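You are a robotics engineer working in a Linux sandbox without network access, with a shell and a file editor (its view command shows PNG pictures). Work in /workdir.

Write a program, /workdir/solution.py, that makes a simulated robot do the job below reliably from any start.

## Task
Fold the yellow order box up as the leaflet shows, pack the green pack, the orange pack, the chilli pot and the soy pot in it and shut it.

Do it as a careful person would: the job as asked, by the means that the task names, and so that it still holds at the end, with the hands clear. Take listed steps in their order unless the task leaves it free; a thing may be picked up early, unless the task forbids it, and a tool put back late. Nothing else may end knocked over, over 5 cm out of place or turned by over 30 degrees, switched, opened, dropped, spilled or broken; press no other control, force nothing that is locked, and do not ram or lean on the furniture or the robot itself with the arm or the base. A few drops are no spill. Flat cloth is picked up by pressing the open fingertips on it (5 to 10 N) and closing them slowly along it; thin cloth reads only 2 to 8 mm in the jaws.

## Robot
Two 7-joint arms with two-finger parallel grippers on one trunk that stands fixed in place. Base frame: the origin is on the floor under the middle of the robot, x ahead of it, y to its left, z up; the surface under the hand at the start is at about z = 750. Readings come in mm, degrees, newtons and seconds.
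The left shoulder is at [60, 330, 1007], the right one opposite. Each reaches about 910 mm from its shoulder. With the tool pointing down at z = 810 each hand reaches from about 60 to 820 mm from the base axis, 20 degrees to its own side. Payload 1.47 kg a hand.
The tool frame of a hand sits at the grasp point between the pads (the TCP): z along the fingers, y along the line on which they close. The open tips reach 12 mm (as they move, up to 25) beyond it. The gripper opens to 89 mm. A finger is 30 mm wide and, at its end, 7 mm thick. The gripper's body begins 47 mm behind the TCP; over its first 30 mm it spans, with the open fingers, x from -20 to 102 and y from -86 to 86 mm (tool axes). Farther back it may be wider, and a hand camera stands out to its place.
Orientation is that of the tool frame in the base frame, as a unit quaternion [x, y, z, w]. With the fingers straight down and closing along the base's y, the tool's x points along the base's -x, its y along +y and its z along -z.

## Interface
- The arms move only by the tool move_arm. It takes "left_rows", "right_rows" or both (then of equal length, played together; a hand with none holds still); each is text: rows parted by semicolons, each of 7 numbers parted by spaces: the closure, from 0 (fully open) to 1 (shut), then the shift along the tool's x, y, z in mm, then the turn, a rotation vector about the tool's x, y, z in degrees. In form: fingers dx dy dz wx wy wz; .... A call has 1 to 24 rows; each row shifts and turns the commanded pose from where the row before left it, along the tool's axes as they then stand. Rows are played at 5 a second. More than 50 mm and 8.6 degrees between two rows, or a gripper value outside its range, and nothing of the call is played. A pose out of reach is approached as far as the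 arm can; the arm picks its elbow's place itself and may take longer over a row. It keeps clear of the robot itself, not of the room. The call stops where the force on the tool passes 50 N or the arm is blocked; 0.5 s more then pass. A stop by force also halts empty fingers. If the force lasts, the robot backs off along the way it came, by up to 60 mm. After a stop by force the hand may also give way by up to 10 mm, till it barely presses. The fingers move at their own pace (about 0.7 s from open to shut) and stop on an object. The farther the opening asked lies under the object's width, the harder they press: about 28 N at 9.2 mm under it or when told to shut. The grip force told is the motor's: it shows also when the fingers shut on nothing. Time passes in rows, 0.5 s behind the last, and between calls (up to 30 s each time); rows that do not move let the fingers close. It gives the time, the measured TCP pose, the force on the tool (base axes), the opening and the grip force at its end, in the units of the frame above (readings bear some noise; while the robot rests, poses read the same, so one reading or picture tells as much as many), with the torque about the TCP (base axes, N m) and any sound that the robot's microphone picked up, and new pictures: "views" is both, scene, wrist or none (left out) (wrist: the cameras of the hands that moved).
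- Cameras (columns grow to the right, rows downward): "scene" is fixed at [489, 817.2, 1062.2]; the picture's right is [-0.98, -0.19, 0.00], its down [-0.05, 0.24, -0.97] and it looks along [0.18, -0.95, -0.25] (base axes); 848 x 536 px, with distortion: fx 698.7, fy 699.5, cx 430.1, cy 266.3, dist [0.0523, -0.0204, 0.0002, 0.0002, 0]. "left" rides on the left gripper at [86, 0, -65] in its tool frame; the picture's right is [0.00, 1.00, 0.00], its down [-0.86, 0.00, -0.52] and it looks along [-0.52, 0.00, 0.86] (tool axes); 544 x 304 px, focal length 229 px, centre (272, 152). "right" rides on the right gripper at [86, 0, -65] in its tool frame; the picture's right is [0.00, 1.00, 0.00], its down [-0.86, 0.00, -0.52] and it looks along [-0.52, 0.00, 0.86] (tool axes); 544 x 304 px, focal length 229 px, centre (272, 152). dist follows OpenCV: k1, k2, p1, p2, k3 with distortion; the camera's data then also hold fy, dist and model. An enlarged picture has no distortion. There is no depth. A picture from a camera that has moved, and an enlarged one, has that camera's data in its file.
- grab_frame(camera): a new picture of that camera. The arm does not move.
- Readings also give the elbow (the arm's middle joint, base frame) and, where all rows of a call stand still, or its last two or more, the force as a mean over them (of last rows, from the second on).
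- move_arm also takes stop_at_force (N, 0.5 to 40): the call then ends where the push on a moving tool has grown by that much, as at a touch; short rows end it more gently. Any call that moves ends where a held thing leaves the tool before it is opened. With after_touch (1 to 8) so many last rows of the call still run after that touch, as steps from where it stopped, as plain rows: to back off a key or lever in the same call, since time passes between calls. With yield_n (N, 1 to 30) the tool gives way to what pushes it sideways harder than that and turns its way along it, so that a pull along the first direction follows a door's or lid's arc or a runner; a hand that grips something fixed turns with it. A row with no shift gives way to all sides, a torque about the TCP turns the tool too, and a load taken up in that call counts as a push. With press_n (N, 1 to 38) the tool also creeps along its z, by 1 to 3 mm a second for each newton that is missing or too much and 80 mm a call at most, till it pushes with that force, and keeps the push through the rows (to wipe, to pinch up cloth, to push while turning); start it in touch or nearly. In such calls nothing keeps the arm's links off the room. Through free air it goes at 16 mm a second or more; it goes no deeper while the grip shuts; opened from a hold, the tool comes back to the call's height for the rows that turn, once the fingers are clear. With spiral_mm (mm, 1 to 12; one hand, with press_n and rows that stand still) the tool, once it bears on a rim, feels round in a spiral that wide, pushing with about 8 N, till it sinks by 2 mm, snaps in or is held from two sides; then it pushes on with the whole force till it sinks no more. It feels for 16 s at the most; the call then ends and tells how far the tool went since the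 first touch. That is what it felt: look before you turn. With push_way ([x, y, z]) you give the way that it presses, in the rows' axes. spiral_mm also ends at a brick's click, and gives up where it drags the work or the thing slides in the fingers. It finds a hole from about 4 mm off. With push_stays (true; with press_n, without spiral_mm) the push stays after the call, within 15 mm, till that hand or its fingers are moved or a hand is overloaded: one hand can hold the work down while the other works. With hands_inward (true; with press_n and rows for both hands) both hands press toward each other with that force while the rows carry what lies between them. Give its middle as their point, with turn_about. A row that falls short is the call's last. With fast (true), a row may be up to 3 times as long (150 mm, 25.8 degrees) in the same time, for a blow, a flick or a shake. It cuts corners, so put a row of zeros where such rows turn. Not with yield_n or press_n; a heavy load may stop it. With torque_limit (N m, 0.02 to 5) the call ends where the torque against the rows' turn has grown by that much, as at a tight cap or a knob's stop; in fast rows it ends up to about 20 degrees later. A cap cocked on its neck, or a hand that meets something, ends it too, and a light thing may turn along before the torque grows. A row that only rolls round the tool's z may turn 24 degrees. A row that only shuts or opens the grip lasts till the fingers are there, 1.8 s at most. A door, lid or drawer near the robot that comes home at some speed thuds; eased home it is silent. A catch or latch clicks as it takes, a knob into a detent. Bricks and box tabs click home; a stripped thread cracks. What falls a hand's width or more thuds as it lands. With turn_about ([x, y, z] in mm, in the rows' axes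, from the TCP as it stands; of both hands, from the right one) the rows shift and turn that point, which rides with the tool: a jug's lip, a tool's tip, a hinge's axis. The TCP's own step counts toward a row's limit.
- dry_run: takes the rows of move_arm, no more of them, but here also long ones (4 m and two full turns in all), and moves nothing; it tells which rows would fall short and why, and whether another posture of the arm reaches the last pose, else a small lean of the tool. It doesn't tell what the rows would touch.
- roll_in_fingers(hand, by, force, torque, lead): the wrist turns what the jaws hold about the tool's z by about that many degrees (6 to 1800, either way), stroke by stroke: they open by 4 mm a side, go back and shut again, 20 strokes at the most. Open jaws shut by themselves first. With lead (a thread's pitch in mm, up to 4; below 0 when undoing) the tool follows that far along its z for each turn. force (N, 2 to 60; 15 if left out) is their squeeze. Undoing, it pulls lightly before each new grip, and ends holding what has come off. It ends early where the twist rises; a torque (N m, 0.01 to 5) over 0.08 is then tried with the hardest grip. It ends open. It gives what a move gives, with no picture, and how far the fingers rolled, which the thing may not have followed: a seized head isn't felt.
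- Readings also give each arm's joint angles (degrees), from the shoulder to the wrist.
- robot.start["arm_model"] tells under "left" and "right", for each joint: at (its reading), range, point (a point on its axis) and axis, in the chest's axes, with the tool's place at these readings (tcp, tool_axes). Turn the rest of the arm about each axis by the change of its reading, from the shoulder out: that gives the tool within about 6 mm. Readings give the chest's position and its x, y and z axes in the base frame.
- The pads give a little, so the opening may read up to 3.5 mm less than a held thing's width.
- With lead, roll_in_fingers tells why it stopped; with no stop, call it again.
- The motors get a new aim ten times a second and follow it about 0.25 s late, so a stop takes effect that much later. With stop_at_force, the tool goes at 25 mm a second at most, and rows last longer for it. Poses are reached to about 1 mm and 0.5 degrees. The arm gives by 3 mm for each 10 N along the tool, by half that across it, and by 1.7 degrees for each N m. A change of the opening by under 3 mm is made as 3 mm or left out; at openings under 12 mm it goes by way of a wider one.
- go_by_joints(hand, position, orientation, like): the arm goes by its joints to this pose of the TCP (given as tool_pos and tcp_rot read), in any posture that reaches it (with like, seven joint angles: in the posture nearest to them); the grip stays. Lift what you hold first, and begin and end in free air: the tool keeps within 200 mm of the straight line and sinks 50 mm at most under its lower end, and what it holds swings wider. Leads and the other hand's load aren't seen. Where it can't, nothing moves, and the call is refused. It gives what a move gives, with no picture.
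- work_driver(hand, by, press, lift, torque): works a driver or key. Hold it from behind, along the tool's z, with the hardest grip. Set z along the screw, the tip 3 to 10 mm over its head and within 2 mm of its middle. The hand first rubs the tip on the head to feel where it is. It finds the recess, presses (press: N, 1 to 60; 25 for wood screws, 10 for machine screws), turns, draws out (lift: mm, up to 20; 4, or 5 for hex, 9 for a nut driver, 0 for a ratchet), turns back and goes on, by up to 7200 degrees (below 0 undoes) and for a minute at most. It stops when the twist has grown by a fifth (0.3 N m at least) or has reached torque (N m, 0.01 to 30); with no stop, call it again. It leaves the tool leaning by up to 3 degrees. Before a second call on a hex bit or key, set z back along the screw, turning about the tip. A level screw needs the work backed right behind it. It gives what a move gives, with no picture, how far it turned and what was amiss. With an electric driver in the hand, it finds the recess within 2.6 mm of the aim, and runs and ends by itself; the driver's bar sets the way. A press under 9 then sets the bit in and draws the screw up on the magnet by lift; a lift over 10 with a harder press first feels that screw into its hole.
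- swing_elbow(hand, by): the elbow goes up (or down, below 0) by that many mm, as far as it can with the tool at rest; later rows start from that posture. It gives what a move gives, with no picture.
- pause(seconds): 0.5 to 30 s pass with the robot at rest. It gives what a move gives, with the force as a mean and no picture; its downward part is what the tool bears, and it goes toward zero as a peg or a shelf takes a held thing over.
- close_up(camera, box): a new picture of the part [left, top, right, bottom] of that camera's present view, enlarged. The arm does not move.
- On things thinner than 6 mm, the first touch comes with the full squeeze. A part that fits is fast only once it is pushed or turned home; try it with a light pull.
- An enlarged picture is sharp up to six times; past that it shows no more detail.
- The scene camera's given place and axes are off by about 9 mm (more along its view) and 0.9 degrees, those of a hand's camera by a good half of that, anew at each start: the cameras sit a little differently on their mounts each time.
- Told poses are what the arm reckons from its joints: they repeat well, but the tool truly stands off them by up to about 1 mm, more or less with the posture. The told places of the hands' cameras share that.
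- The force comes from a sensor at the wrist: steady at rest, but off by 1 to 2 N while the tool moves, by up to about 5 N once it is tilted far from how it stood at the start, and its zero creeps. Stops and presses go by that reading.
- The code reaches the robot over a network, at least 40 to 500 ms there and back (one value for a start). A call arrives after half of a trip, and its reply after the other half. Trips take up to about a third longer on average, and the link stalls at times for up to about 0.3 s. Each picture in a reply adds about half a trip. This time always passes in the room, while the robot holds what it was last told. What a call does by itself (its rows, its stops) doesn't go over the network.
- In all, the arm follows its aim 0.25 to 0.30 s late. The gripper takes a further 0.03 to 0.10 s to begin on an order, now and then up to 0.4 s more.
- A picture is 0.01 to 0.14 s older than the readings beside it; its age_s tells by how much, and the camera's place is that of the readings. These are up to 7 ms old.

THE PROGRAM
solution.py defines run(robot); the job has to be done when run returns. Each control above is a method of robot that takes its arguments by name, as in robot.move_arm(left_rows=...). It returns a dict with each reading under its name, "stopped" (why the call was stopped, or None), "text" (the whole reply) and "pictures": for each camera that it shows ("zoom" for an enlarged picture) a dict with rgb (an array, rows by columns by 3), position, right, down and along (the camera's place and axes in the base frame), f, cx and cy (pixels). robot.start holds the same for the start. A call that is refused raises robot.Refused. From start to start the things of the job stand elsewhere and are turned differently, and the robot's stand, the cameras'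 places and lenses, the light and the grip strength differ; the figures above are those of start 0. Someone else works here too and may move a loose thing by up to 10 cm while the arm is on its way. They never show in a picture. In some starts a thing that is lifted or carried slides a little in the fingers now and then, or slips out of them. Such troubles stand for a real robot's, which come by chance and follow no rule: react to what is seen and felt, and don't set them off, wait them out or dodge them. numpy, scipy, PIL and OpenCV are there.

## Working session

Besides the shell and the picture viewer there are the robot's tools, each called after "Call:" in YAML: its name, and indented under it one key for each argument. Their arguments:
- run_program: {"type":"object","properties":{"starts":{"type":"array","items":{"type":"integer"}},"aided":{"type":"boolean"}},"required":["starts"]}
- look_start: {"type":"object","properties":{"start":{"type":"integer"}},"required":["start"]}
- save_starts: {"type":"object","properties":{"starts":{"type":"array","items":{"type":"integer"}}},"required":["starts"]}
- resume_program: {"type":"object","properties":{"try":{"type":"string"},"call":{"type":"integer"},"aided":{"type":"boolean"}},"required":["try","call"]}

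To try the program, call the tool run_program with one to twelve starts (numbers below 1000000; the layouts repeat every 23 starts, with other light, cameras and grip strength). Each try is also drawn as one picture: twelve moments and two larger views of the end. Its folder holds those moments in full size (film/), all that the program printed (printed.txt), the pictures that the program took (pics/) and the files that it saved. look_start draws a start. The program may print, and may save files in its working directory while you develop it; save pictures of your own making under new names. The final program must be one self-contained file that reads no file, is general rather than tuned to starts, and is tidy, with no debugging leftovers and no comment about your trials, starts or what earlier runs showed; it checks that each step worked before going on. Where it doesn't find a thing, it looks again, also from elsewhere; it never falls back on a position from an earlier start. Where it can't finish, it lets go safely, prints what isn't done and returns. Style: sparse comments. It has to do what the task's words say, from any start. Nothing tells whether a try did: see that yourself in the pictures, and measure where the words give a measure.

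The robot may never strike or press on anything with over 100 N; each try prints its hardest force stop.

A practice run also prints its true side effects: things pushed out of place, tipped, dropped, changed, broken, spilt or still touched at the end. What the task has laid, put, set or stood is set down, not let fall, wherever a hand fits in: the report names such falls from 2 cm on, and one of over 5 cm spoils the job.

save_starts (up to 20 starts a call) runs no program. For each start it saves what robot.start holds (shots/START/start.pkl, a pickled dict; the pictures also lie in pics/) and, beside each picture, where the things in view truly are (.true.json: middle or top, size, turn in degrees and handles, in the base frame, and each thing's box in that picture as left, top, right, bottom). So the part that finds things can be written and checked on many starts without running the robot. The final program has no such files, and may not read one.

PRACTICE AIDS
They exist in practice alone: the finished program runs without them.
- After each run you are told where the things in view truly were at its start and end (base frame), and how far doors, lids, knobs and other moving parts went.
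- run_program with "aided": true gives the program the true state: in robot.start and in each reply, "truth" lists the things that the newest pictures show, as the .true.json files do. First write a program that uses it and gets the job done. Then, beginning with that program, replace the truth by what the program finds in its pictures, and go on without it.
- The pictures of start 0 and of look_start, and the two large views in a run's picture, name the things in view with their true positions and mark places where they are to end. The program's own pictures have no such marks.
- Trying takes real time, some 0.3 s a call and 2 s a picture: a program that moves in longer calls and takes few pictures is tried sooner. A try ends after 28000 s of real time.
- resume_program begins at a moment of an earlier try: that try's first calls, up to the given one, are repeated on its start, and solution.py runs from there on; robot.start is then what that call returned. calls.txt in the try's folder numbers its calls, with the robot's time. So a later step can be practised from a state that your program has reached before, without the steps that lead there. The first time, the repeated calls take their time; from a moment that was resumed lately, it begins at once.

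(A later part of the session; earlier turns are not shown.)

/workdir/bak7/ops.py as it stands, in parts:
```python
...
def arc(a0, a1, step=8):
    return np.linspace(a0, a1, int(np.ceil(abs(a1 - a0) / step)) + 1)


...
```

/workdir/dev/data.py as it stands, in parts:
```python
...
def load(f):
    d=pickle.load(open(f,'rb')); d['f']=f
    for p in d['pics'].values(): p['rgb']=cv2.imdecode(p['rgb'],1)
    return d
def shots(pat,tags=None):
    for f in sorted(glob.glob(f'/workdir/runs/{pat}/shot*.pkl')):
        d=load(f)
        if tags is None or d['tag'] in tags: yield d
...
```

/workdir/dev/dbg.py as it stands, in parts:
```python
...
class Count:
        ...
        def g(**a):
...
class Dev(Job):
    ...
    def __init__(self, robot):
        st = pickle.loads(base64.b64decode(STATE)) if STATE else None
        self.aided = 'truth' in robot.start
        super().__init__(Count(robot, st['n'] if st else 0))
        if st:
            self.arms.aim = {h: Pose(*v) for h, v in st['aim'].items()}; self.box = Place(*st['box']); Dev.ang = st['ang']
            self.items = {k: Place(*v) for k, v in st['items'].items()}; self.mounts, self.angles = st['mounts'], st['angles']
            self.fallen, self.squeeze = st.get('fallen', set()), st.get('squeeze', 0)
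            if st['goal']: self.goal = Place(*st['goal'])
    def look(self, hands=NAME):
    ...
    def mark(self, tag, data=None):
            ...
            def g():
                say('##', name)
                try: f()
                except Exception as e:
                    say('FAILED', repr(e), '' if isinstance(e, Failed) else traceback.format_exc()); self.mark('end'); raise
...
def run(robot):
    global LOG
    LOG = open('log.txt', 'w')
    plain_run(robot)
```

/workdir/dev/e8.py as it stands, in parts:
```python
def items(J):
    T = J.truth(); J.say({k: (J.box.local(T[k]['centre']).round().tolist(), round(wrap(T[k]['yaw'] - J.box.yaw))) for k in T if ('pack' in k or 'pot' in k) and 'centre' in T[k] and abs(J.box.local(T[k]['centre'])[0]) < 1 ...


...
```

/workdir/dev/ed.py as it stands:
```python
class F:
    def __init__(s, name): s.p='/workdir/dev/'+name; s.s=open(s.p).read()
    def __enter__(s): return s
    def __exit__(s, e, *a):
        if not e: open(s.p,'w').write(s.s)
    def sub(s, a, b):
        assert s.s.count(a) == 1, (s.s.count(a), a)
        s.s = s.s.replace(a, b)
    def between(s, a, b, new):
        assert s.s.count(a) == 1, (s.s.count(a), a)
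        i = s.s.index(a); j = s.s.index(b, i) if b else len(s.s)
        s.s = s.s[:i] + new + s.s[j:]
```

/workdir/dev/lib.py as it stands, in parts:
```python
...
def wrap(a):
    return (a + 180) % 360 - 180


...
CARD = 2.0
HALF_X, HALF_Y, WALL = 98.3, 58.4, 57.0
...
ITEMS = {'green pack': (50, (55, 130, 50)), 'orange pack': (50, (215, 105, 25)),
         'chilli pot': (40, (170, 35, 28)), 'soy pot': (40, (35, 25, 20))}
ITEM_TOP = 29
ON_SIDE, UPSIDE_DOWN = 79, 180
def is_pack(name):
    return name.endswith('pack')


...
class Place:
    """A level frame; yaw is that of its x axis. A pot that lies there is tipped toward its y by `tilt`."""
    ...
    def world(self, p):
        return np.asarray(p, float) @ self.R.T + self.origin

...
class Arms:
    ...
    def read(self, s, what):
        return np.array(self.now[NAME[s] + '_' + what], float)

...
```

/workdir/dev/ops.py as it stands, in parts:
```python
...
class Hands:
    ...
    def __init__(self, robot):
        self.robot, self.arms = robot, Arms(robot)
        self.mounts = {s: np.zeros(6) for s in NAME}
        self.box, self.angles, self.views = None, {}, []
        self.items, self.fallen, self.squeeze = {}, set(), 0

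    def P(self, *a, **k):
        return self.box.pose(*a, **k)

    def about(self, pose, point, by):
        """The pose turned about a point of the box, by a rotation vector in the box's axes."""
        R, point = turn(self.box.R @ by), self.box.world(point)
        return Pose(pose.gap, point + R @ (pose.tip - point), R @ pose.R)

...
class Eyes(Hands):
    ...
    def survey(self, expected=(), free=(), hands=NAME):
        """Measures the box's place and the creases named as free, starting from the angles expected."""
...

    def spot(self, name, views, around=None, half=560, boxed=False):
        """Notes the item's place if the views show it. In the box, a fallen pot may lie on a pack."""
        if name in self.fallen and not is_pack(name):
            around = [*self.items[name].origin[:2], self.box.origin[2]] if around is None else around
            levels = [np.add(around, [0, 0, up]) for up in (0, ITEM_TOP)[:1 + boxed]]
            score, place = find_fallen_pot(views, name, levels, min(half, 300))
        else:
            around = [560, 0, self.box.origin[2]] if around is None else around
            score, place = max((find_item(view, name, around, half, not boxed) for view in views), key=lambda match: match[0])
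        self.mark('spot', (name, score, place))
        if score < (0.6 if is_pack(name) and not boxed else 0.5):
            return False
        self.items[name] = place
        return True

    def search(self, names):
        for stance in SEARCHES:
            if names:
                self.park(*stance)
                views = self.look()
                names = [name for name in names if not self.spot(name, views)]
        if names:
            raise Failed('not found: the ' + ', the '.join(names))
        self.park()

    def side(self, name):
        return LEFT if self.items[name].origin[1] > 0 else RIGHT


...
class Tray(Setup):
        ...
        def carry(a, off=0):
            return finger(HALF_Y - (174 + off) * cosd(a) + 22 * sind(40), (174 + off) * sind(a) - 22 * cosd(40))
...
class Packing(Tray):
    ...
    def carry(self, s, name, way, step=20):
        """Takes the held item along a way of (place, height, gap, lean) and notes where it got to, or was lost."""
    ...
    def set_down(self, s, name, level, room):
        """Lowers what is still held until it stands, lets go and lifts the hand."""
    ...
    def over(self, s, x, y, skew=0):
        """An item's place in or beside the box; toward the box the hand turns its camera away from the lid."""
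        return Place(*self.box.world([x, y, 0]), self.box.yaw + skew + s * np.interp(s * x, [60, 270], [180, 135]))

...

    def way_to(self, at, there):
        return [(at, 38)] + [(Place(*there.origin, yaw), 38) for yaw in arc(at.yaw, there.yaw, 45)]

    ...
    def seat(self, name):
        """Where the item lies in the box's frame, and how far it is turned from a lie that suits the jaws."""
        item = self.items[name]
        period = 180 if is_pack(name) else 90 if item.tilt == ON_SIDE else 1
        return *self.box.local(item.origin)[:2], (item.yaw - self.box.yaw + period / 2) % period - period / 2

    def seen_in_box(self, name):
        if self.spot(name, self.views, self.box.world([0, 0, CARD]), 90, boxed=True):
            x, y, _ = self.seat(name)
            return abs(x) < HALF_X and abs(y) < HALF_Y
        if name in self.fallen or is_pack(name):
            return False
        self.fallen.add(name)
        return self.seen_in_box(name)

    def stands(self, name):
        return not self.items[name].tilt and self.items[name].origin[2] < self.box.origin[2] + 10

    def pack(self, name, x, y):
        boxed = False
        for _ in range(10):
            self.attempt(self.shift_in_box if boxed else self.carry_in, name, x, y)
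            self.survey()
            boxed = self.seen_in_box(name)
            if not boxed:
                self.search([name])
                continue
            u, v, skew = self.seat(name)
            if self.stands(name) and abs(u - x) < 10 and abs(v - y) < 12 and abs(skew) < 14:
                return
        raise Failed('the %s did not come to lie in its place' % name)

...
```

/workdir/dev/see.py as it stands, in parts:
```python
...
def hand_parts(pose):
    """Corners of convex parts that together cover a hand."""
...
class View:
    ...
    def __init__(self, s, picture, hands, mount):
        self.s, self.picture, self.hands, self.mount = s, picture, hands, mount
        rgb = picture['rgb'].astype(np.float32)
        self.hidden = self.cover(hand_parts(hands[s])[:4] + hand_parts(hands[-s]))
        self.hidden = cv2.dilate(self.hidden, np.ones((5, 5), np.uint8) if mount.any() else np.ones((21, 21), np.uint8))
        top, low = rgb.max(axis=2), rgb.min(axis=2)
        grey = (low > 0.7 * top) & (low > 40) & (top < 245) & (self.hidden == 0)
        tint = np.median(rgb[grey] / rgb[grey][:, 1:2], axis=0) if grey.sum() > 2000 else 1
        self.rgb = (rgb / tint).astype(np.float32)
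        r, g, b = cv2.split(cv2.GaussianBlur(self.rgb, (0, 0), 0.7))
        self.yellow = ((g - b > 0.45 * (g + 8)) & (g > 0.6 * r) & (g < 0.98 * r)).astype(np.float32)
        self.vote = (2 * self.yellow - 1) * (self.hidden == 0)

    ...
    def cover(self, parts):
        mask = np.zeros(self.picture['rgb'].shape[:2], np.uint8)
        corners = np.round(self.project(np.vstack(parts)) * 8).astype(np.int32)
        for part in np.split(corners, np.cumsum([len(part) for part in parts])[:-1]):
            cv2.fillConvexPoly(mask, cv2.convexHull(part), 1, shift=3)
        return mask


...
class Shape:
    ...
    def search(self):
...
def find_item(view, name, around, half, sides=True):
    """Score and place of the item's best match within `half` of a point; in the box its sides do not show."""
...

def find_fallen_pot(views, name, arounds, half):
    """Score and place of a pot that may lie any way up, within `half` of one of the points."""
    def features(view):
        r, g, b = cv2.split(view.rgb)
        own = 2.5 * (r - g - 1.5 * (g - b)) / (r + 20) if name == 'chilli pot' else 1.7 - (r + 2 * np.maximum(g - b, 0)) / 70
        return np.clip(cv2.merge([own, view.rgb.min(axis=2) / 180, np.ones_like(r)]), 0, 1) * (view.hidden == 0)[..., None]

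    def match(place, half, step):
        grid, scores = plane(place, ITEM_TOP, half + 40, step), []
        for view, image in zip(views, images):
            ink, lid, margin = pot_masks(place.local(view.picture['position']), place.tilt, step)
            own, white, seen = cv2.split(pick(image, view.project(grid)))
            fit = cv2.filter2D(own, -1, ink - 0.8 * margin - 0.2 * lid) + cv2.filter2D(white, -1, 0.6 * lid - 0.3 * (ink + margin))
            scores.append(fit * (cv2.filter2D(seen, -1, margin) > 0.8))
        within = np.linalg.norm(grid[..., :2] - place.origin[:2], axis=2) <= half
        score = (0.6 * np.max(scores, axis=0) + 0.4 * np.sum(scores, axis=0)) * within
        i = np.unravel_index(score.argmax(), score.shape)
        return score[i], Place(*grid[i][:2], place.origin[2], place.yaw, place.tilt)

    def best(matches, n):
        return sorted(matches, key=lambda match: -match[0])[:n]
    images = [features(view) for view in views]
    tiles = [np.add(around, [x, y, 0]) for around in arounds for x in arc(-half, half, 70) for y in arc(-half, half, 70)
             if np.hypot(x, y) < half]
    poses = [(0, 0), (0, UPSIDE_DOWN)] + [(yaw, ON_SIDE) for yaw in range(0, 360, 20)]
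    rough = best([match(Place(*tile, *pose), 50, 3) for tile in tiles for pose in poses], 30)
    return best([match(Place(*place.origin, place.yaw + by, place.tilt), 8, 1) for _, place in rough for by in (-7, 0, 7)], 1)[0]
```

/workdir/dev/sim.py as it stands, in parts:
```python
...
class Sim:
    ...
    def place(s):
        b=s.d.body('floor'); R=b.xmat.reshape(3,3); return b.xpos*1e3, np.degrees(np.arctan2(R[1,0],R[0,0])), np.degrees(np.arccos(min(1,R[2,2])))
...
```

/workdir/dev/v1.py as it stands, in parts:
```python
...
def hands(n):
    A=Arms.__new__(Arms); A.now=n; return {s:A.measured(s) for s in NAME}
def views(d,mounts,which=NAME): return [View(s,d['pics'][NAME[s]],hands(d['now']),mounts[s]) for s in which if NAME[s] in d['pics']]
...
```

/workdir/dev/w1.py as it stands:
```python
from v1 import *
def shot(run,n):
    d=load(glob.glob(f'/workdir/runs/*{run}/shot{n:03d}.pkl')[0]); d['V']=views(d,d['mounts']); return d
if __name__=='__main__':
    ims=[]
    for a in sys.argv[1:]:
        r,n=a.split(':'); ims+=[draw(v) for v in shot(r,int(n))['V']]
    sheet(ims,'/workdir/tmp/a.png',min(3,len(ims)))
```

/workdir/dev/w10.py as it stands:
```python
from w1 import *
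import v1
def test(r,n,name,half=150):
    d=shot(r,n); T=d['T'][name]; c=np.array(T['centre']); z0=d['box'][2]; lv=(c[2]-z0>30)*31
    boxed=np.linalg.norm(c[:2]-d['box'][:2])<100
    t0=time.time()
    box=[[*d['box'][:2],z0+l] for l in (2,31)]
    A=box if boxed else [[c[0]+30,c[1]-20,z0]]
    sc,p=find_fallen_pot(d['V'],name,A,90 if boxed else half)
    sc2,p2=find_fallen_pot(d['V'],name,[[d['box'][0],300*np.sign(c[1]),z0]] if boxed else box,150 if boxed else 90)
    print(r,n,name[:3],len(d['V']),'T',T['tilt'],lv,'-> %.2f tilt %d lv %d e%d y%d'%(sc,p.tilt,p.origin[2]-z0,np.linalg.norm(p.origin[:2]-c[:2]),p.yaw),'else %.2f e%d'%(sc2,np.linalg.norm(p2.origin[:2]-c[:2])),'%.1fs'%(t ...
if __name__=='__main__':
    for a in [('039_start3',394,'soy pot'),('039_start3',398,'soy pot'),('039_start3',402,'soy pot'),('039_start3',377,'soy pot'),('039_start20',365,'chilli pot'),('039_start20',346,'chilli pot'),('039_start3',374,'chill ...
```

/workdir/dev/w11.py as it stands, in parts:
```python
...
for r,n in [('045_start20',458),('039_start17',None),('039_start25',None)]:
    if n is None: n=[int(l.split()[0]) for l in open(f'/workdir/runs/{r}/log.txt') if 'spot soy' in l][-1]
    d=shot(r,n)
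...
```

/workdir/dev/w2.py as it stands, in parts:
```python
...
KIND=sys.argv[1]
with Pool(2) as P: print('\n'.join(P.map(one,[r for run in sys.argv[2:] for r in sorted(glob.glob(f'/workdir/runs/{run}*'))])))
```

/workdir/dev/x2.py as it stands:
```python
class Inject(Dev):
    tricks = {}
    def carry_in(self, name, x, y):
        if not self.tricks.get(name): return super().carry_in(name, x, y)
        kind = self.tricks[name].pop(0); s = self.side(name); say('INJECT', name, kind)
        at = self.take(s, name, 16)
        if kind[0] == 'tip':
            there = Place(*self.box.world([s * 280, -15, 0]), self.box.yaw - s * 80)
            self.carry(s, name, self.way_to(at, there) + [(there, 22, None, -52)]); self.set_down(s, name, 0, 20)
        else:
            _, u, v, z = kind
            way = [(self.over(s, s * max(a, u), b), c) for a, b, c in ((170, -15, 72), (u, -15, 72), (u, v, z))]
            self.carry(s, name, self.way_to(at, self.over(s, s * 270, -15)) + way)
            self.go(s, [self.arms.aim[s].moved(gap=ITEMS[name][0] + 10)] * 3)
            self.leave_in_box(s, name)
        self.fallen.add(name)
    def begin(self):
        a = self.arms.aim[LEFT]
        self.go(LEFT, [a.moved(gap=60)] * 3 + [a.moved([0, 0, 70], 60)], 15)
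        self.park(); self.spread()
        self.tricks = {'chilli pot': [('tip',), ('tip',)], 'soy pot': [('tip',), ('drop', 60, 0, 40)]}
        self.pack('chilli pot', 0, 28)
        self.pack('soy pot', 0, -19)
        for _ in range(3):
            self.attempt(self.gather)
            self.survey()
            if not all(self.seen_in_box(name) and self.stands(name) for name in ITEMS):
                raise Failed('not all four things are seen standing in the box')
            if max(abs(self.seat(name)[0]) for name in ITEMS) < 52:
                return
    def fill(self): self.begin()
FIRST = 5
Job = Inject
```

View /workdir/tmp/a.png

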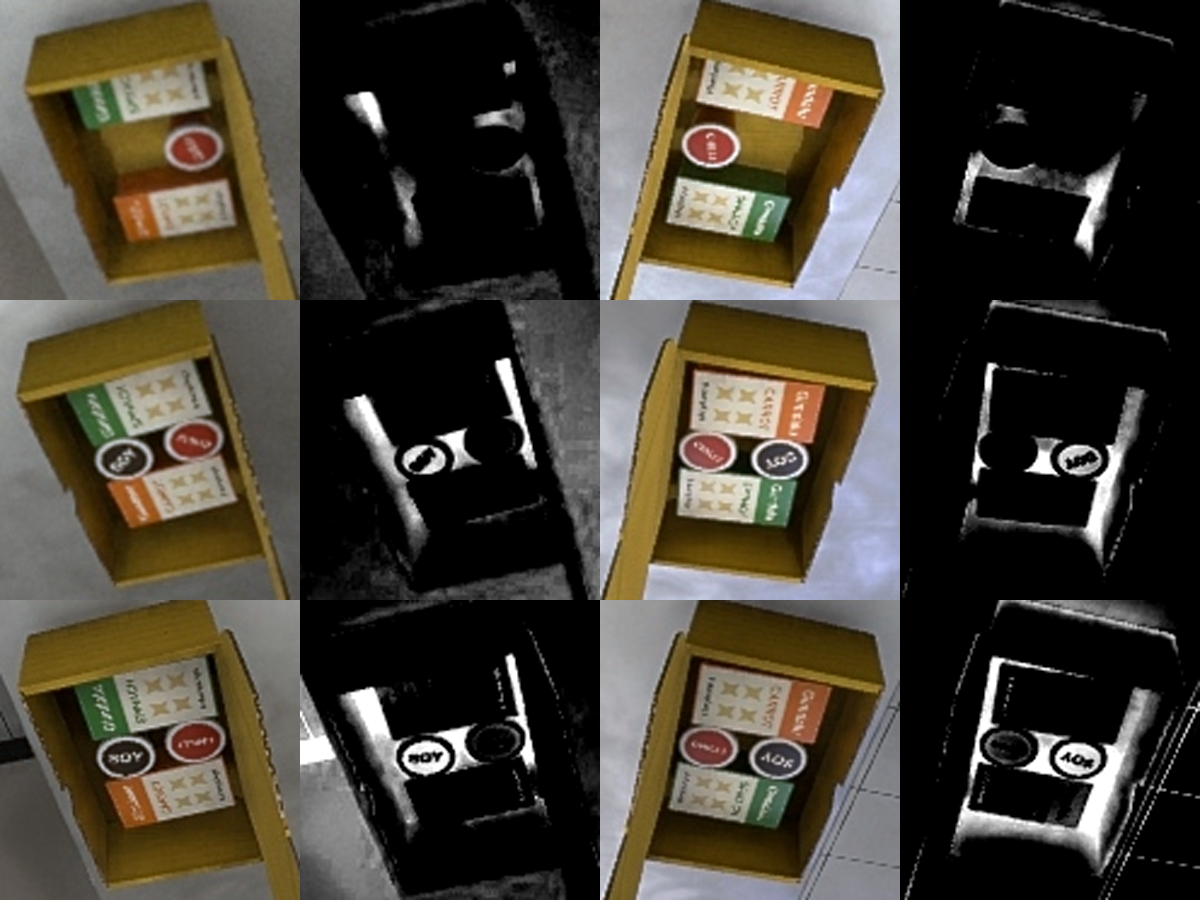

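```bash
cd /workdir/dev && python - <<'E'
from ed import F
with F('see.py') as f:
    f.sub('''        own = 2.5 * (r - g - 1.5 * (g - b)) / (r + 20) if name == 'chilli pot' else 1.7 - (r + 2 * np.maximum(g - b, 0)) / 70
        return np.clip(cv2.merge([own, view.rgb.min(axis=2) / 180, np.ones_like(r)]), 0, 1) * (view.hidden == 0)[..., None]
''','''        top, low, table = np.maximum(r, g) + 1, view.rgb.min(axis=2), np.median(g[view.hidden == 0])
        if name == 'chilli pot':
            own = 2.5 * (r - g - 1.5 * (g - b)) / (r + 20)
        else:
            own = np.minimum(2.2 - 2.4 * top / table, 4 * low / top - 1.2)
        return np.clip(cv2.merge([own, low / (1.4 * table), np.ones_like(r)]), 0, 1) * (view.hidden == 0)[..., None]
''')
E
cat > w12.py <<'E'
from w1 import *
import re,os
from multiprocessing import Pool
def one(r):
    L=open(r+'/log.txt').read(); run=r.split('/')[-1]; out=[]
    S=[int(m) for m in re.findall(r'^(\d+) SURVEY',L[L.index('## packing'):],re.M)]
    if len(S)<4: return run
    for name in ('chilli pot','soy pot'):
        for k in (S[1],S[3]):
            d=shot(run,k); z=d['box'][2]; c=np.array(d['T'][name]['centre']); inside=np.linalg.norm(c[:2]-d['box'][:2])<90
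            sc,p=find_fallen_pot(d['V'],name,[[*d['box'][:2],z+l] for l in (2,31)],90)
            out.append('%s%s%.2f'%(name[0],'+' if inside else '-',sc)+('!' if inside and (np.linalg.norm(p.origin[:2]-c[:2])>5 or p.tilt or p.origin[2]>z+10) else ''))
        for k in (23,31):
            f=sorted(glob.glob(r+'/shot*.pkl'))[2 if k==23 else 3]; d=load(f); d['V']=views(d,d['mounts']); c=np.array(d['T'][name]['centre'])
            sc,p=find_fallen_pot(d['V'],name,[[485,-270*np.sign(c[1]),750]],300) if k==31 else find_fallen_pot(d['V'],name,[[485,270*np.sign(c[1]),750]],300)
            e=np.linalg.norm(p.origin[:2]-c[:2])
            out.append('T%s%.2f'%('+' if e<15 else '-',sc)+('!' if e<15 and p.tilt else '')+('@%d,%d'%tuple(p.origin[:2]) if e>15 and sc>.45 else ''))
    return run[-7:]+' '+' '.join(out)
with Pool(2) as P: print('\n'.join(P.map(one,[r for run in sys.argv[1:] for r in sorted(glob.glob(f'/workdir/runs/{run}'))])))
E
export OMP_NUM_THREADS=1; timeout 560 python w12.py '039_start[123][2578]' '038_start[89]' '038_start1[13]' | grep ' '
```

```text
start17 c-0.38 c+1.01 T+0.81 T-0.35 s-0.49 s+0.84 T+0.62 T-0.85@210,167
start18 c-0.46 c+1.03 T+0.97 T-0.38 s-0.52 s+0.75 T+0.54 T-0.72@510,181
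start22 c-0.40 c+1.14 T+0.88 T-0.41 s-0.53 s+0.84 T-0.55@201,-397 T-0.97@218,240
start25 c-0.36 c+1.02 T+0.91 T-0.33 s-0.48 s+0.92 T+0.82 T-0.70@604,336
start35 c-0.49 c+1.03 T+0.81 T-0.39 s-0.50 s+0.76 T+0.63 T-0.75@546,240
start37 c-0.38 c+0.98 T+0.85 T-0.29 s-0.43 s+0.79! T+0.60 T-0.69@233,298
_start8 c-0.34 c+0.89 T+0.85 T-0.36 s-0.53 s+0.71 T+0.58 T-0.92@218,311
_start9 c-0.37 c+1.08 T+0.98 T-0.39 s-0.50 s+0.94 T+0.55 T-0.82@214,175
start11 c-0.38 c+1.03 T+0.76 T-0.36 s-0.52 s+0.81 T-0.44 T-0.86@230,191
start13 c-0.39 c+1.07 T+0.96 T-0.31 s-0.42 s+0.92 T+0.68 T-0.73@241,285
```

```bash
cd /workdir/dev && python - <<'E'
from ed import F
with F('see.py') as f:
    f.sub('''            fit = cv2.filter2D(own, -1, ink - 0.8 * margin - 0.2 * lid) + cv2.filter2D(white, -1, 0.6 * lid - 0.3 * (ink + margin))
            scores.append(fit * (cv2.filter2D(seen, -1, margin) > 0.8))
        within = np.linalg.norm(grid[..., :2] - place.origin[:2], axis=2) <= half
''','''            own, white = cv2.filter2D(own, -1, ink - 0.8 * margin - 0.2 * lid), cv2.filter2D(white, -1, lid - 0.6 * ink - 0.4 * margin)
            scores.append(np.sqrt(np.clip(own, 0, 1) * np.clip(white, 0, 1)) * (cv2.filter2D(seen, -1, margin) > 0.8))
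        within = (np.linalg.norm(grid[..., :2] - place.origin[:2], axis=2) <= half) & (grid[..., 0] > front)
''')
    f.sub('def find_fallen_pot(views, name, arounds, half):','def find_fallen_pot(views, name, arounds, half, front):')
    f.sub('within `half` of one of the points."""','within `half` of one of the points and behind x = front."""')
s=open('w12.py').read()
s=s.replace("for l in (2,31)],90)","for l in (2,31)],90,0)").replace(",750]],300)",",750]],300,edge)").replace("; out=[]\n","; out=[]; edge=float(re.search(r'edge \\[ *([\\d.]+)',L)[1])+5\n")
s=s.replace("+('@%d,%d'%tuple(p.origin[:2]) if e>15 and sc>.45 else ''))","+(('@'+min((np.linalg.norm(p.origin[:2]-d['T'][n]['centre'][:2]),n[0]) for n in ITEMS)[1] if min(np.linalg.norm(p.origin[:2]-d['T'][n]['centre'][:2]) for n in ITEMS)<60 else '@%d,%d'%tuple(p.origin[:2])) if e>15 and sc>.3 else ''))")
open('w12.py','w').write(s)
s=open('w10.py').read().replace("90 if boxed else half)","90 if boxed else half,0)").replace("150 if boxed else 90)","150 if boxed else 90,0)").replace("'chilli pot')]: test","'chilli pot'),('045_start20',424,'chilli pot'),('045_start20',396,'chilli pot'),('045_start20',389,'chilli pot')]: test")
open('w10.py','w').write(s)
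E
export OMP_NUM_THREADS=1; timeout 500 python w12.py '039_start[123][2578]' '038_start[89]' '038_start1[13]' | grep ' '; python w10.py | cut -c4-80
```

```text
start17 c-0.18 c+0.58 T+0.45 T-0.10 s-0.23 s+0.53 T+0.41 T-0.42@g
start18 c-0.25 c+0.59 T+0.55 T-0.12 s-0.22 s+0.47 T+0.35 T-0.43@g
start22 c-0.19 c+0.64 T+0.49 T-0.17 s-0.26 s+0.52 T+0.24 T-0.43@300,126
start25 c-0.14 c+0.57 T+0.52 T-0.11 s-0.30 s+0.56 T+0.51 T-0.43@g
start35 c-0.17 c+0.61 T+0.43 T-0.11 s-0.24 s+0.48 T+0.41 T-0.42@g
start37 c-0.17 c+0.56 T+0.51 T-0.07 s-0.28 s+0.50! T+0.39 T-0.39@g
_start8 c-0.17 c+0.50 T+0.47 T-0.14 s-0.29 s+0.44 T+0.38 T-0.40@g
_start9 c-0.16 c+0.63 T+0.58 T-0.09 s-0.25 s+0.58 T+0.36 T-0.40@g
start11 c-0.17 c+0.61 T+0.44 T-0.11 s-0.25 s+0.51 T+0.28 T-0.40@g
start13 c-0.19 c+0.60 T+0.53 T-0.09 s-0.24 s+0.57 T+0.44 T-0.39@g
_start3 394 soy 2 T 79 0 -> 0.49 tilt 79 lv 0 e0 y167 else 0.16 e425 4.2s
_start3 398 soy 2 T 79 0 -> 0.55 tilt 79 lv 0 e0 y160 else 0.14 e380 4.1s
_start3 402 soy 2 T 79 0 -> 0.51 tilt 79 lv 0 e1 y167 else 0.00 e291 3.9s
_start3 377 soy 1 T 0 0 -> 0.54 tilt 0 lv 0 e1 y-7 else 0.00 e315 2.1s
_start20 365 chi 2 T 79 31 -> 0.62 tilt 79 lv 31 e0 y340 else 0.12 e192 4.1s
_start20 346 chi 1 T 0 0 -> 0.35 tilt 0 lv 0 e1 y-7 else 0.00 e597 2.1s
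_start3 374 chi 2 T 0 0 -> 0.49 tilt 0 lv 2 e1 y7 else 0.03 e162 4.0s
_start20 424 chi 1 T 0 0 -> 0.24 tilt 79 lv 0 e2 y20 else 0.00 e463 2.1s
_start20 396 chi 1 T 79 0 -> 0.38 tilt 79 lv 0 e11 y267 else 0.00 e465 2.1s
_start20 389 chi 2 T 79 0 -> 0.44 tilt 79 lv 0 e0 y167 else 0.06 e347 4.1s
```

```bash
cd /workdir/dev && python - <<'E'
from ed import F
with F('see.py') as f:
    f.sub('''            own, white = cv2.filter2D(own, -1, ink - 0.8 * margin - 0.2 * lid), cv2.filter2D(white, -1, lid - 0.6 * ink - 0.4 * margin)
            scores.append(np.sqrt(np.clip(own, 0, 1) * np.clip(white, 0, 1)) * (cv2.filter2D(seen, -1, margin) > 0.8))
''','''            fit = cv2.filter2D(own, -1, ink - 0.7 * margin - 0.3 * lid) + cv2.filter2D(white, -1, 0.6 * lid - 0.3 * (ink + margin))
            scores.append(fit * (cv2.filter2D(seen, -1, margin) > 0.8))
''')
    f.sub("low / (1.4 * table)","low / 190")
    f.sub("own = 2.5 * (r - g - 1.5 * (g - b)) / (r + 20)","own = 3.5 * (r - g - 1.5 * np.maximum(g - b, 0)) / (r + 20)")
s=open('w12.py').read().replace("sc>.3 ","sc>.4 ")
s=s.replace("        for k in (23,31):\n","        if name[0]=='s':\n            d=shot(run,S[3]); out.append('N%.2f'%max(find_fallen_pot(d['V'],name,[[485,y,750]],200,edge)[0] for y in (-340,340)))\n        for k in (23,):\n")
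open('w12.py','w').write(s)
E
export OMP_NUM_THREADS=1; timeout 500 python w12.py '039_start[123][2578]' '038_start[89]' '038_start1[13]' | grep ' '; python w10.py | cut -c4-80
```

```text
start17 c-0.43 c+1.05 T+0.92 s-0.45 s+0.79 N0.62 T+0.64
start18 c-0.53 c+1.03 T+1.00 s-0.50 s+0.74 N0.40 T+0.57
start22 c-0.47 c+1.14 T+0.97 s-0.47 s+0.82 N0.50 T+0.41
start25 c-0.37 c+1.06 T+0.98 s-0.46 s+0.87 N0.45 T+0.83
start35 c-0.52 c+1.10 T+0.94 s-0.49 s+0.75 N0.41 T+0.68
start37 c-0.34 c+1.04 T+0.93 s-0.39 s+0.78! N0.49 T+0.56
_start8 c-0.47 c+0.92 T+0.92 s-0.54 s+0.67 N0.46 T+0.57
_start9 c-0.45 c+1.11 T+1.01 s-0.50 s+0.92 N0.29 T+0.59
start11 c-0.49 c+1.09 T+0.86 s-0.50 s+0.79 N0.53 T+0.45
start13 c-0.47 c+1.10 T+1.02 s-0.42 s+0.89 N0.42 T+0.71
_start3 394 soy 2 T 79 0 -> 0.81 tilt 79 lv 0 e0 y167 else 0.28 e425 3.9s
_start3 398 soy 2 T 79 0 -> 0.92 tilt 79 lv 0 e0 y160 else 0.35 e407 4.0s
_start3 402 soy 2 T 79 0 -> 0.85 tilt 79 lv 0 e1 y167 else 0.00 e291 3.9s
_start3 377 soy 1 T 0 0 -> 0.90 tilt 0 lv 0 e1 y7 else 0.00 e315 2.2s
_start20 365 chi 2 T 79 31 -> 1.25 tilt 79 lv 31 e0 y340 else 0.26 e177 4.0s
_start20 346 chi 1 T 0 0 -> 0.89 tilt 0 lv 0 e0 y0 else 0.00 e597 2.1s
_start3 374 chi 2 T 0 0 -> 0.99 tilt 0 lv 2 e1 y7 else 0.14 e343 4.0s
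_start20 424 chi 1 T 0 0 -> 0.62 tilt 0 lv 0 e1 y0 else 0.00 e463 1.9s
_start20 396 chi 1 T 79 0 -> 0.80 tilt 79 lv 0 e1 y173 else 0.00 e465 2.1s
_start20 389 chi 2 T 79 0 -> 0.86 tilt 79 lv 0 e1 y173 else 0.25 e323 3.9s
```

```bash
cd /workdir/dev && python - <<'E'
from ed import F
with F('ops.py') as f:
    f.between("    def spot(self","    def search(self",'''    def spot(self, name, views, around=None, half=560, boxed=False):
        """Notes the item's place if the views show it. A pot that fell may be tipped, and in the box it may lie on a pack."""
        around = [560, 0, self.box.origin[2]] if around is None else around
        score, place = max((find_item(view, name, around, half, not boxed) for view in views), key=lambda match: match[0])
        needed = 0.6 if is_pack(name) and not boxed else 0.5
        if name in self.fallen and not is_pack(name) and not (boxed and score > 0.68):
            near = [around, np.add(around, [0, 0, ITEM_TOP])] if boxed else [self.items[name].origin]
            score, place = find_fallen_pot(views, name, near, min(half, 300), self.edge.origin[0] + 5)
            needed = 0.62 if boxed else 0.53
        self.mark('spot', (name, score, place))
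        if score >= needed:
            self.items[name] = place
        return score >= needed

''')
    f.sub("self.box, self.angles, self.views = None, {}, []","self.box, self.edge, self.angles, self.views = None, None, {}, []")
    f.sub('''            self.survey()
            boxed = self.seen_in_box(name)
            if not boxed:
                self.search([name])
                continue
            u, v, skew = self.seat(name)
            if self.stands(name) and abs(u - x) < 10 and abs(v - y) < 12 and abs(skew) < 14:
                return
''','''            self.survey()
            u, v, _ = self.seat(name)
            boxed = abs(u) < 190 and self.seen_in_box(name)
            if boxed:
                u, v, skew = self.seat(name)
                if self.stands(name) and abs(u - x) < 10 and abs(v - y) < 12 and abs(skew) < 14:
                    return
            elif abs(u) < 190:
                self.items[name] = Place(*self.box.world([np.copysign(220, u + s), v, 0]), self.items[name].yaw)
''')
    f.sub("        boxed = False\n        for _ in range(10):","        boxed, s = False, self.side(name)\n        for _ in range(10):")
    f.sub("np.copysign(220, u + s)","220 * s")
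    f.sub('''        if self.spot(name, self.views, self.box.world([0, 0, CARD]), 90, boxed=True):
            x, y, _ = self.seat(name)
            return abs(x) < HALF_X and abs(y) < HALF_Y
''','''        if self.spot(name, self.views, self.box.world([0, 0, CARD]), 90, boxed=True):
            x, y, _ = self.seat(name)
            return abs(x) < HALF_X - 12 and abs(y) < HALF_Y - 12
''')
with F('dbg.py') as f:
    f.sub("            if st['goal']: self.goal = Place(*st['goal'])","            if st['goal']: self.goal = Place(*st['goal']); self.edge = Place(*self.goal.world([0, -85, 0]), self.goal.yaw)")
s=open('x2.py').read()
s=s.replace('''        if kind[0] == 'tip':
''','''        if kind[0] == 'wrong':
            pot = self.items[name]
            if abs(wrap(at.yaw - pot.yaw)) < 90:
                self.tricks[name].insert(0, kind)
                self.carry(s, name, self.way_to(at, self.over(s, s * 270, -15))); self.set_down(s, name, 0, 20); return
        if kind[0] in ('tip', 'wrong'):
''').replace("[('tip',), ('tip',)]","[('tip',), ('wrong',)]")
open('x2.py','w').write(s)
E
cd ..; ./mkdev dev/state.py dev/x2.py
cat > P <<'E'
#!/bin/bash
cd /workdir; sed -n '/^## packing/,$p' runs/$1*/log.txt | grep -v 'SURVEY' | sed 's/| box [^|]*//; s/ z 1[0-9]* 1[0-9]*//; s/ | J.*//; s/ pot / /; s/  */ /g' | cut -c1-${W:-120}; cat runs/$1*/printed.txt
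E
chmod +x P
```

```text
(no output)
```

Call:
resume_program:
  try: "039_start20"
  call: 350
  aided: true

```text
start 20: the program ran to its end; ended at 1575 s after 299 calls; force stops 0; side effects: none; picture: runs/046_start20/film.png
truly, at the start (base frame, mm): yellow order box middle [457.0, -72.0, 751.0], turned -111.0 degrees; green pack middle [479.0, 317.0, 764.0], turned -115.0 degrees; yellow order box inside top [461.0, -73.0, 752.0], turned -111.0 degrees; orange pack middle [502.0, -327.0, 764.0], turned -71.0 degrees; chilli pot middle [630.0, 297.0, 764.0], turned -119.0 degrees; soy pot middle [641.0, -343.0, 764.0], turned -115.0 degrees; yellow order box left front ear middle [420.0, 73.0, 751.0], turned to -0.0 degrees (shut 90.0, open 0.0); yellow order box left inner wall middle [524.0, 104.0, 751.0], turned to 0.0 degrees (shut 90.0, open 0.0); yellow order box right back ear middle [493.0, -216.0, 751.0], turned to 0.0 degrees (shut 90.0, open 0.0); yellow order box left wall top middle [513.0, 76.0, 751.0], turned to 0.0 degrees (shut 90.0, open 0.0); yellow order box right inner wall middle [390.0, -247.0, 751.0], turned to 0.0 degrees (shut 90.0, open 0.0); yellow order box right wall top middle [401.0, -219.0, 751.0], turned to 0.0 degrees (shut 90.0, open 0.0); yellow order box right outer wall middle [412.0, -190.0, 751.0], turned to -0.0 degrees (shut 90.0, open 0.0); yellow order box left outer wall middle [502.0, 47.0, 751.0], turned to -0.0 degrees (shut 90.0, open 0.0); yellow order box right lid wing middle [581.0, -238.0, 751.0], turned to 0.0 degrees (shut 90.0, open 0.0); yellow order box right front ear middle [334.0, -155.0, 751.0], turned to -0.0 degrees (shut 90.0, open 0.0)
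truly, at the end (base frame, mm): yellow order box middle [474.0, -13.0, 751.0], turned -91.0 degrees; green pack middle [479.0, 48.0, 766.0], turned 90.0 degrees; yellow order box inside top [478.0, -13.0, 752.0], turned -91.0 degrees; orange pack middle [478.0, -75.0, 766.0], turned 89.0 degrees; chilli pot middle [466.0, 259.0, 765.0], turned 159.0 degrees; soy pot middle [641.0, -343.0, 764.0], turned -115.0 degrees; yellow order box right lid wing middle [532.0, -125.0, 867.0], turned to 0.1 degrees (shut 90.0, open 0.0); yellow order box left lid wing middle [536.0, 97.0, 867.0], turned to 0.0 degrees (shut 90.0, open 0.0); yellow order box tuck flap middle [534.0, -14.0, 948.0], turned to 0.5 degrees (shut 90.0, open 0.0); yellow order box left wall top middle [476.0, 83.0, 808.0], turned to 95.6 degrees (shut 90.0, open 0.0); yellow order box right wall top middle [473.0, -109.0, 808.0], turned to 87.0 degrees (shut 90.0, open 0.0); yellow order box left outer wall middle [476.0, 86.0, 780.0], turned to 89.5 degrees (shut 90.0, open 0.0); yellow order box lid middle [534.0, -14.0, 865.0], turned to 0.7 degrees (shut 90.0, open 0.0); yellow order box right outer wall middle [473.0, -112.0, 780.0], turned to 89.5 degrees (shut 90.0, open 0.0); yellow order box left back ear middle [509.0, 83.0, 778.0], turned to 89.5 degrees (shut 90.0, open 0.0); yellow order box right back ear middle [506.0, -110.0, 778.0], turned to 89.5 degrees (shut 90.0, open 0.0)
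truly, parts that move: yellow order box left front ear turns from 90 (shut) to 0 (open) degrees: -0 at the start, -0 to 89.5 on the way, 89.5 at the end; yellow order box left inner wall turns from 90 (shut) to 0 (open) degrees: 0 at the start, 0 to 83.7 on the way, 83.7 at the end; yellow order box right back ear turns from 90 (shut) to 0 (open) degrees: 0 at the start, 0 to 89.5 on the way, 89.5 at the end; yellow order box left wall top turns from 90 (shut) to 0 (open) degrees: 0 at the start, 0 to 95.6 on the way, 95.6 at the end; yellow order box right inner wall turns from 90 (shut) to 0 (open) degrees: 0 at the start, 0 to 92.3 on the way, 92.3 at the end; yellow order box right wall top turns from 90 (shut) to 0 (open) degrees: 0 at the start, 0 to 87 on the way, 87 at the end; yellow order box right outer wall turns from 90 (shut) to 0 (open) degrees: -0 at the start, -0 to 89.5 on the way, 89.5 at the end; yellow order box left outer wall turns from 90 (shut) to 0 (open) degrees: -0 at the start, -0 to 89.5 on the way, 89.5 at the end
  return _methods._mean(a, axis=axis, dtype=dtype,
  ret = ret.dtype.type(ret / rcount)
The chilli pot slipped out of the fingers.
The chilli pot slipped out of the fingers.
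Stopped: the chilli pot did not come to lie in its place. Not done: packing; folding the lid's flaps; shutting the lid; .
```

```bash
cd /workdir && ./P 046
```

```text
## packing
INJECT chilli ('tip',)
366 spot chilli 0.67 at [708. 263.] e [0. 0.] tilt 0/0 z 749/764 yaw 0 
371 gripped 38.6 5.9: 
374 carried True: 
INJECT chilli ('wrong',)
386 spot chilli 0.84 at [460. 261.] e [-1. 0.] tilt 79/79 z 749/767 yaw 173 F
388 spot chilli 0.84 at [462. 261.] e [1. 0.] tilt 79/79 z 749/767 yaw 167 F
393 gripped 38.2 7.2: 
395 carried True: 
INJECT chilli ('wrong',)
404 spot chilli 0.00 at [230. 34.] e [-232. -222.] tilt 0/79 z 749/767 yaw -7 F
406 spot chilli 0.93 at [461. 256.] e [-1. 0.] tilt 79/79 z 749/767 yaw 140 F
409 spot chilli 1.07 at [461. 255.] e [-1. -1.] tilt 79/79 z 749/767 yaw 133 F
414 gripped 38.6 6.3: 
416 carried True: 
426 spot chilli 1.00 at [464. 246.] e [ 1. -3.] tilt 79/180 z 749/765 yaw 20 F
428 spot chilli 0.89 at [465. 244.] e [ 2. -5.] tilt 79/180 z 749/765 yaw 27 F
433 gripped 35.1 0.1: 
435 gripped 33.9 4.7: 
STOP 436 stopped in row 6 (left hand): the held thing left the tool; the comman
437 carried False: 
445 spot chilli 0.00 at [230. 34.] e [-208. -214.] tilt 0/180 z 749/765 yaw -7 F
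447 spot chilli 0.94 at [437. 248.] e [-1. 0.] tilt 79/180 z 749/765 yaw 7 F
449 spot chilli 0.00 at [204. 26.] e [-234. -222.] tilt 0/180 z 749/765 yaw -7 F
451 spot chilli 0.00 at [204. 26.] e [-234. -222.] tilt 0/180 z 749/765 yaw -7 F
456 spot chilli 0.87 at [439. 250.] e [1. 2.] tilt 79/180 z 749/765 yaw 327 F
462 spot chilli 1.05 at [440. 250.] e [2. 2.] tilt 79/180 z 749/765 yaw 140 F
467 gripped 35.1 0.1: 
469 gripped 34.3 6.0: 
STOP 470 stopped in row 20 (left hand): the held thing left the tool; the comma
471 carried False: 
481 spot chilli 0.00 at [230. 36.] e [-231. -210.] tilt 0/180 z 749/765 yaw -7 F
483 spot chilli 0.09 at [570. 310.] e [109. 64.] tilt 79/180 z 749/765 yaw 40 F
488 spot chilli 0.87 at [462. 247.] e [1. 1.] tilt 79/180 z 749/765 yaw 307 F
494 spot chilli 1.07 at [464. 247.] e [3. 1.] tilt 79/180 z 749/765 yaw 133 F
499 gripped 34.7 0.1: 
501 gripped 33.9 6.2: 
504 carried True: 
515 spot chilli 0.00 at [230. 35.] e [-234. -223.] tilt 0/180 z 749/765 yaw -7 F
517 spot chilli 0.10 at [415. 291.] e [-49. 33.] tilt 79/180 z 749/765 yaw -7 F
522 spot chilli 0.89 at [466. 260.] e [2. 2.] tilt 79/180 z 749/765 yaw 320 F
528 spot chilli 1.07 at [467. 260.] e [3. 2.] tilt 79/180 z 749/765 yaw 140 F
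533 gripped 34.7 0.1: 
535 gripped 34.3 6.3: 
538 carried True: 
549 spot chilli 0.00 at [231. 35.] e [-234. -224.] tilt 0/180 z 749/765 yaw -7 F
551 spot chilli 0.11 at [409. 300.] e [-56. 41.] tilt 79/180 z 749/765 yaw 327 F
556 spot chilli 0.89 at [465. 259.] e [0. 0.] tilt 79/180 z 749/765 yaw 320 F
562 spot chilli 1.05 at [467. 261.] e [2. 2.] tilt 79/180 z 749/765 yaw 140 F
567 gripped 35.1 0.1: 
569 gripped 33.9 4.6: 
572 carried True: 
583 spot chilli 0.00 at [230. 35.] e [-235. -224.] tilt 0/180 z 749/765 yaw -7 F
585 spot chilli 0.11 at [398. 313.] e [-67. 54.] tilt 79/180 z 749/765 yaw 320 F
590 spot chilli 0.89 at [466. 260.] e [1. 1.] tilt 79/180 z 749/765 yaw 320 F
596 spot chilli 1.07 at [467. 261.] e [2. 2.] tilt 79/180 z 749/765 yaw 133 F
601 gripped 34.7 0.2: 
603 gripped 34.3 6.3: 
606 carried True: 
617 spot chilli 0.00 at [230. 35.] e [-234. -222.] tilt 0/180 z 749/765 yaw -7 F
619 spot chilli 0.94 at [464. 256.] e [ 0. -1.] tilt 79/180 z 749/765 yaw 0 F
622 spot chilli 1.00 at [464. 259.] e [0. 2.] tilt 79/180 z 749/765 yaw 180 F
625 spot chilli 0.00 at [231. 38.] e [-233. -219.] tilt 0/180 z 749/765 yaw -7 F
627 spot chilli 0.95 at [464. 257.] e [-0. 0.] tilt 79/180 z 749/765 yaw -7 F
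630 spot chilli 1.01 at [464. 259.] e [0. 2.] tilt 79/180 z 749/765 yaw 173 F
633 spot chilli 1.06 at [463. 253.] e [-1. -4.] tilt 79/180 z 749/765 yaw 0 F
638 gripped 34.7 0.1: 
640 gripped 33.9 5.9: 
642 carried True: 
FAILED Failed('the chilli did not come to lie in its place') 
649 end: 
numpy/_core/fromnumeric.py:3860: RuntimeWarning: Mean of empty slice.
  return _methods._mean(a, axis=axis, dtype=dtype,
numpy/_core/_methods.py:144: RuntimeWarning: invalid value encountered in divide
  ret = ret.dtype.type(ret / rcount)
The chilli pot slipped out of the fingers.
The chilli pot slipped out of the fingers.
Stopped: the chilli pot did not come to lie in its place. Not done: packing; folding the lid's flaps; shutting the lid; .
```

```bash
cd /workdir/dev && python - <<'E'
from ed import F
with F('see.py') as f:
    f.sub("self.hidden = self.cover(hand_parts(hands[s])[:4] + hand_parts(hands[-s]))",
          "other = [part for part in hand_parts(hands[-s]) if ((part - picture['position']) @ picture['along']).min() > 20]\n        self.hidden = self.cover(hand_parts(hands[s])[:4] + other)")
with F('ops.py') as f:
    f.between("    def way_to(self","    def carry_in(self",'''    def way_to(self, at, there, z):
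        return [(at, z)] + [(Place(*there.origin, yaw), z) for yaw in arc(at.yaw, there.yaw, 45)]

    def turn_up(self, s, name, at):
        """Tips a fallen pot a quarter turn back. If it lies on its side, which its width in the jaws confirms,
        with its lid away from the camera, it is only turned about."""
        pot = self.items[name]
        if pot.tilt == ON_SIDE and self.arms.read(s, 'opening') > 36.5 and abs(wrap(at.yaw - pot.yaw)) > 90:
            self.carry(s, name, self.way_to(at, self.over(s, s * 270, -15), 10))
        else:
            there = Place(*self.box.world([s * 280, -15, 0]), self.box.yaw - s * 80)
            self.carry(s, name, self.way_to(at, there, 10) + [(there, 22, None, -52)])
        self.set_down(s, name, 0, 20)

''')
    f.sub("self.way_to(at, self.over(s, s * 270, -15)) + way","self.way_to(at, self.over(s, s * 270, -15), 38) + way")
s=open('x2.py').read()
s=s.replace("self.way_to(at, there)","self.way_to(at, there, 10)").replace("self.over(s, s * 270, -15))","self.over(s, s * 270, -15), 38)")
open('x2.py','w').write(s)
E
cd ..; sed -i 's/; cat runs.*printed.txt//' P; ./mkdev dev/state.py dev/x2.py
```

```text
(no output)
```

Call:
resume_program:
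  try: "039_start20"
  call: 350
  aided: true

```text
start 20: the program ran to its end; ended at 1452 s after 267 calls; force stops 0; side effects: none; picture: runs/047_start20/film.png
truly, at the start (base frame, mm): yellow order box middle [457.0, -72.0, 751.0], turned -111.0 degrees; green pack middle [479.0, 317.0, 764.0], turned -115.0 degrees; yellow order box inside top [461.0, -73.0, 752.0], turned -111.0 degrees; orange pack middle [502.0, -327.0, 764.0], turned -71.0 degrees; chilli pot middle [630.0, 297.0, 764.0], turned -119.0 degrees; soy pot middle [641.0, -343.0, 764.0], turned -115.0 degrees; yellow order box left front ear middle [420.0, 73.0, 751.0], turned to -0.0 degrees (shut 90.0, open 0.0); yellow order box left inner wall middle [524.0, 104.0, 751.0], turned to 0.0 degrees (shut 90.0, open 0.0); yellow order box right back ear middle [493.0, -216.0, 751.0], turned to 0.0 degrees (shut 90.0, open 0.0); yellow order box left wall top middle [513.0, 76.0, 751.0], turned to 0.0 degrees (shut 90.0, open 0.0); yellow order box right inner wall middle [390.0, -247.0, 751.0], turned to 0.0 degrees (shut 90.0, open 0.0); yellow order box right wall top middle [401.0, -219.0, 751.0], turned to 0.0 degrees (shut 90.0, open 0.0); yellow order box right outer wall middle [412.0, -190.0, 751.0], turned to -0.0 degrees (shut 90.0, open 0.0); yellow order box left outer wall middle [502.0, 47.0, 751.0], turned to -0.0 degrees (shut 90.0, open 0.0); yellow order box right lid wing middle [581.0, -238.0, 751.0], turned to 0.0 degrees (shut 90.0, open 0.0); yellow order box right front ear middle [334.0, -155.0, 751.0], turned to -0.0 degrees (shut 90.0, open 0.0)
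truly, at the end (base frame, mm): yellow order box middle [474.0, -24.0, 751.0], turned -90.0 degrees; green pack middle [477.0, 38.0, 766.0], turned 92.0 degrees; yellow order box inside top [478.0, -24.0, 752.0], turned -90.0 degrees; orange pack middle [478.0, -87.0, 766.0], turned 89.0 degrees; chilli pot middle [502.0, -24.0, 766.0], turned 139.0 degrees; soy pot middle [463.0, -82.0, 799.0], turned 168.0 degrees; yellow order box right lid wing middle [534.0, -135.0, 867.0], turned to 0.1 degrees (shut 90.0, open 0.0); yellow order box left lid wing middle [532.0, 88.0, 867.0], turned to 0.0 degrees (shut 90.0, open 0.0); yellow order box tuck flap middle [533.0, -23.0, 948.0], turned to 0.5 degrees (shut 90.0, open 0.0); yellow order box right wall top middle [474.0, -120.0, 808.0], turned to 87.1 degrees (shut 90.0, open 0.0); yellow order box left wall top middle [473.0, 72.0, 808.0], turned to 95.5 degrees (shut 90.0, open 0.0); yellow order box right outer wall middle [474.0, -122.0, 780.0], turned to 89.5 degrees (shut 90.0, open 0.0); yellow order box lid middle [533.0, -23.0, 865.0], turned to 0.7 degrees (shut 90.0, open 0.0); yellow order box right inner wall middle [474.0, -117.0, 780.0], turned to 92.2 degrees (shut 90.0, open 0.0); yellow order box right back ear middle [507.0, -120.0, 778.0], turned to 89.5 degrees (shut 90.0, open 0.0); yellow order box left outer wall middle [473.0, 75.0, 780.0], turned to 89.6 degrees (shut 90.0, open 0.0)
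truly, parts that move: yellow order box left front ear turns from 90 (shut) to 0 (open) degrees: -0 at the start, -0 to 89.5 on the way, 89.5 at the end; yellow order box left inner wall turns from 90 (shut) to 0 (open) degrees: 0 at the start, 0 to 83.7 on the way, 83.7 at the end; yellow order box right back ear turns from 90 (shut) to 0 (open) degrees: 0 at the start, 0 to 89.5 on the way, 89.5 at the end; yellow order box left wall top turns from 90 (shut) to 0 (open) degrees: 0 at the start, 0 to 95.6 on the way, 95.5 at the end; yellow order box right inner wall turns from 90 (shut) to 0 (open) degrees: 0 at the start, 0 to 92.3 on the way, 92.2 at the end; yellow order box right wall top turns from 90 (shut) to 0 (open) degrees: 0 at the start, 0 to 87.5 on the way, 87.1 at the end; yellow order box right outer wall turns from 90 (shut) to 0 (open) degrees: -0 at the start, -0 to 89.5 on the way, 89.5 at the end; yellow order box left outer wall turns from 90 (shut) to 0 (open) degrees: -0 at the start, -0 to 89.6 on the way, 89.6 at the end
Stopped: the soy pot did not come to lie in its place. Not done: packing; folding the lid's flaps; shutting the lid; .
```

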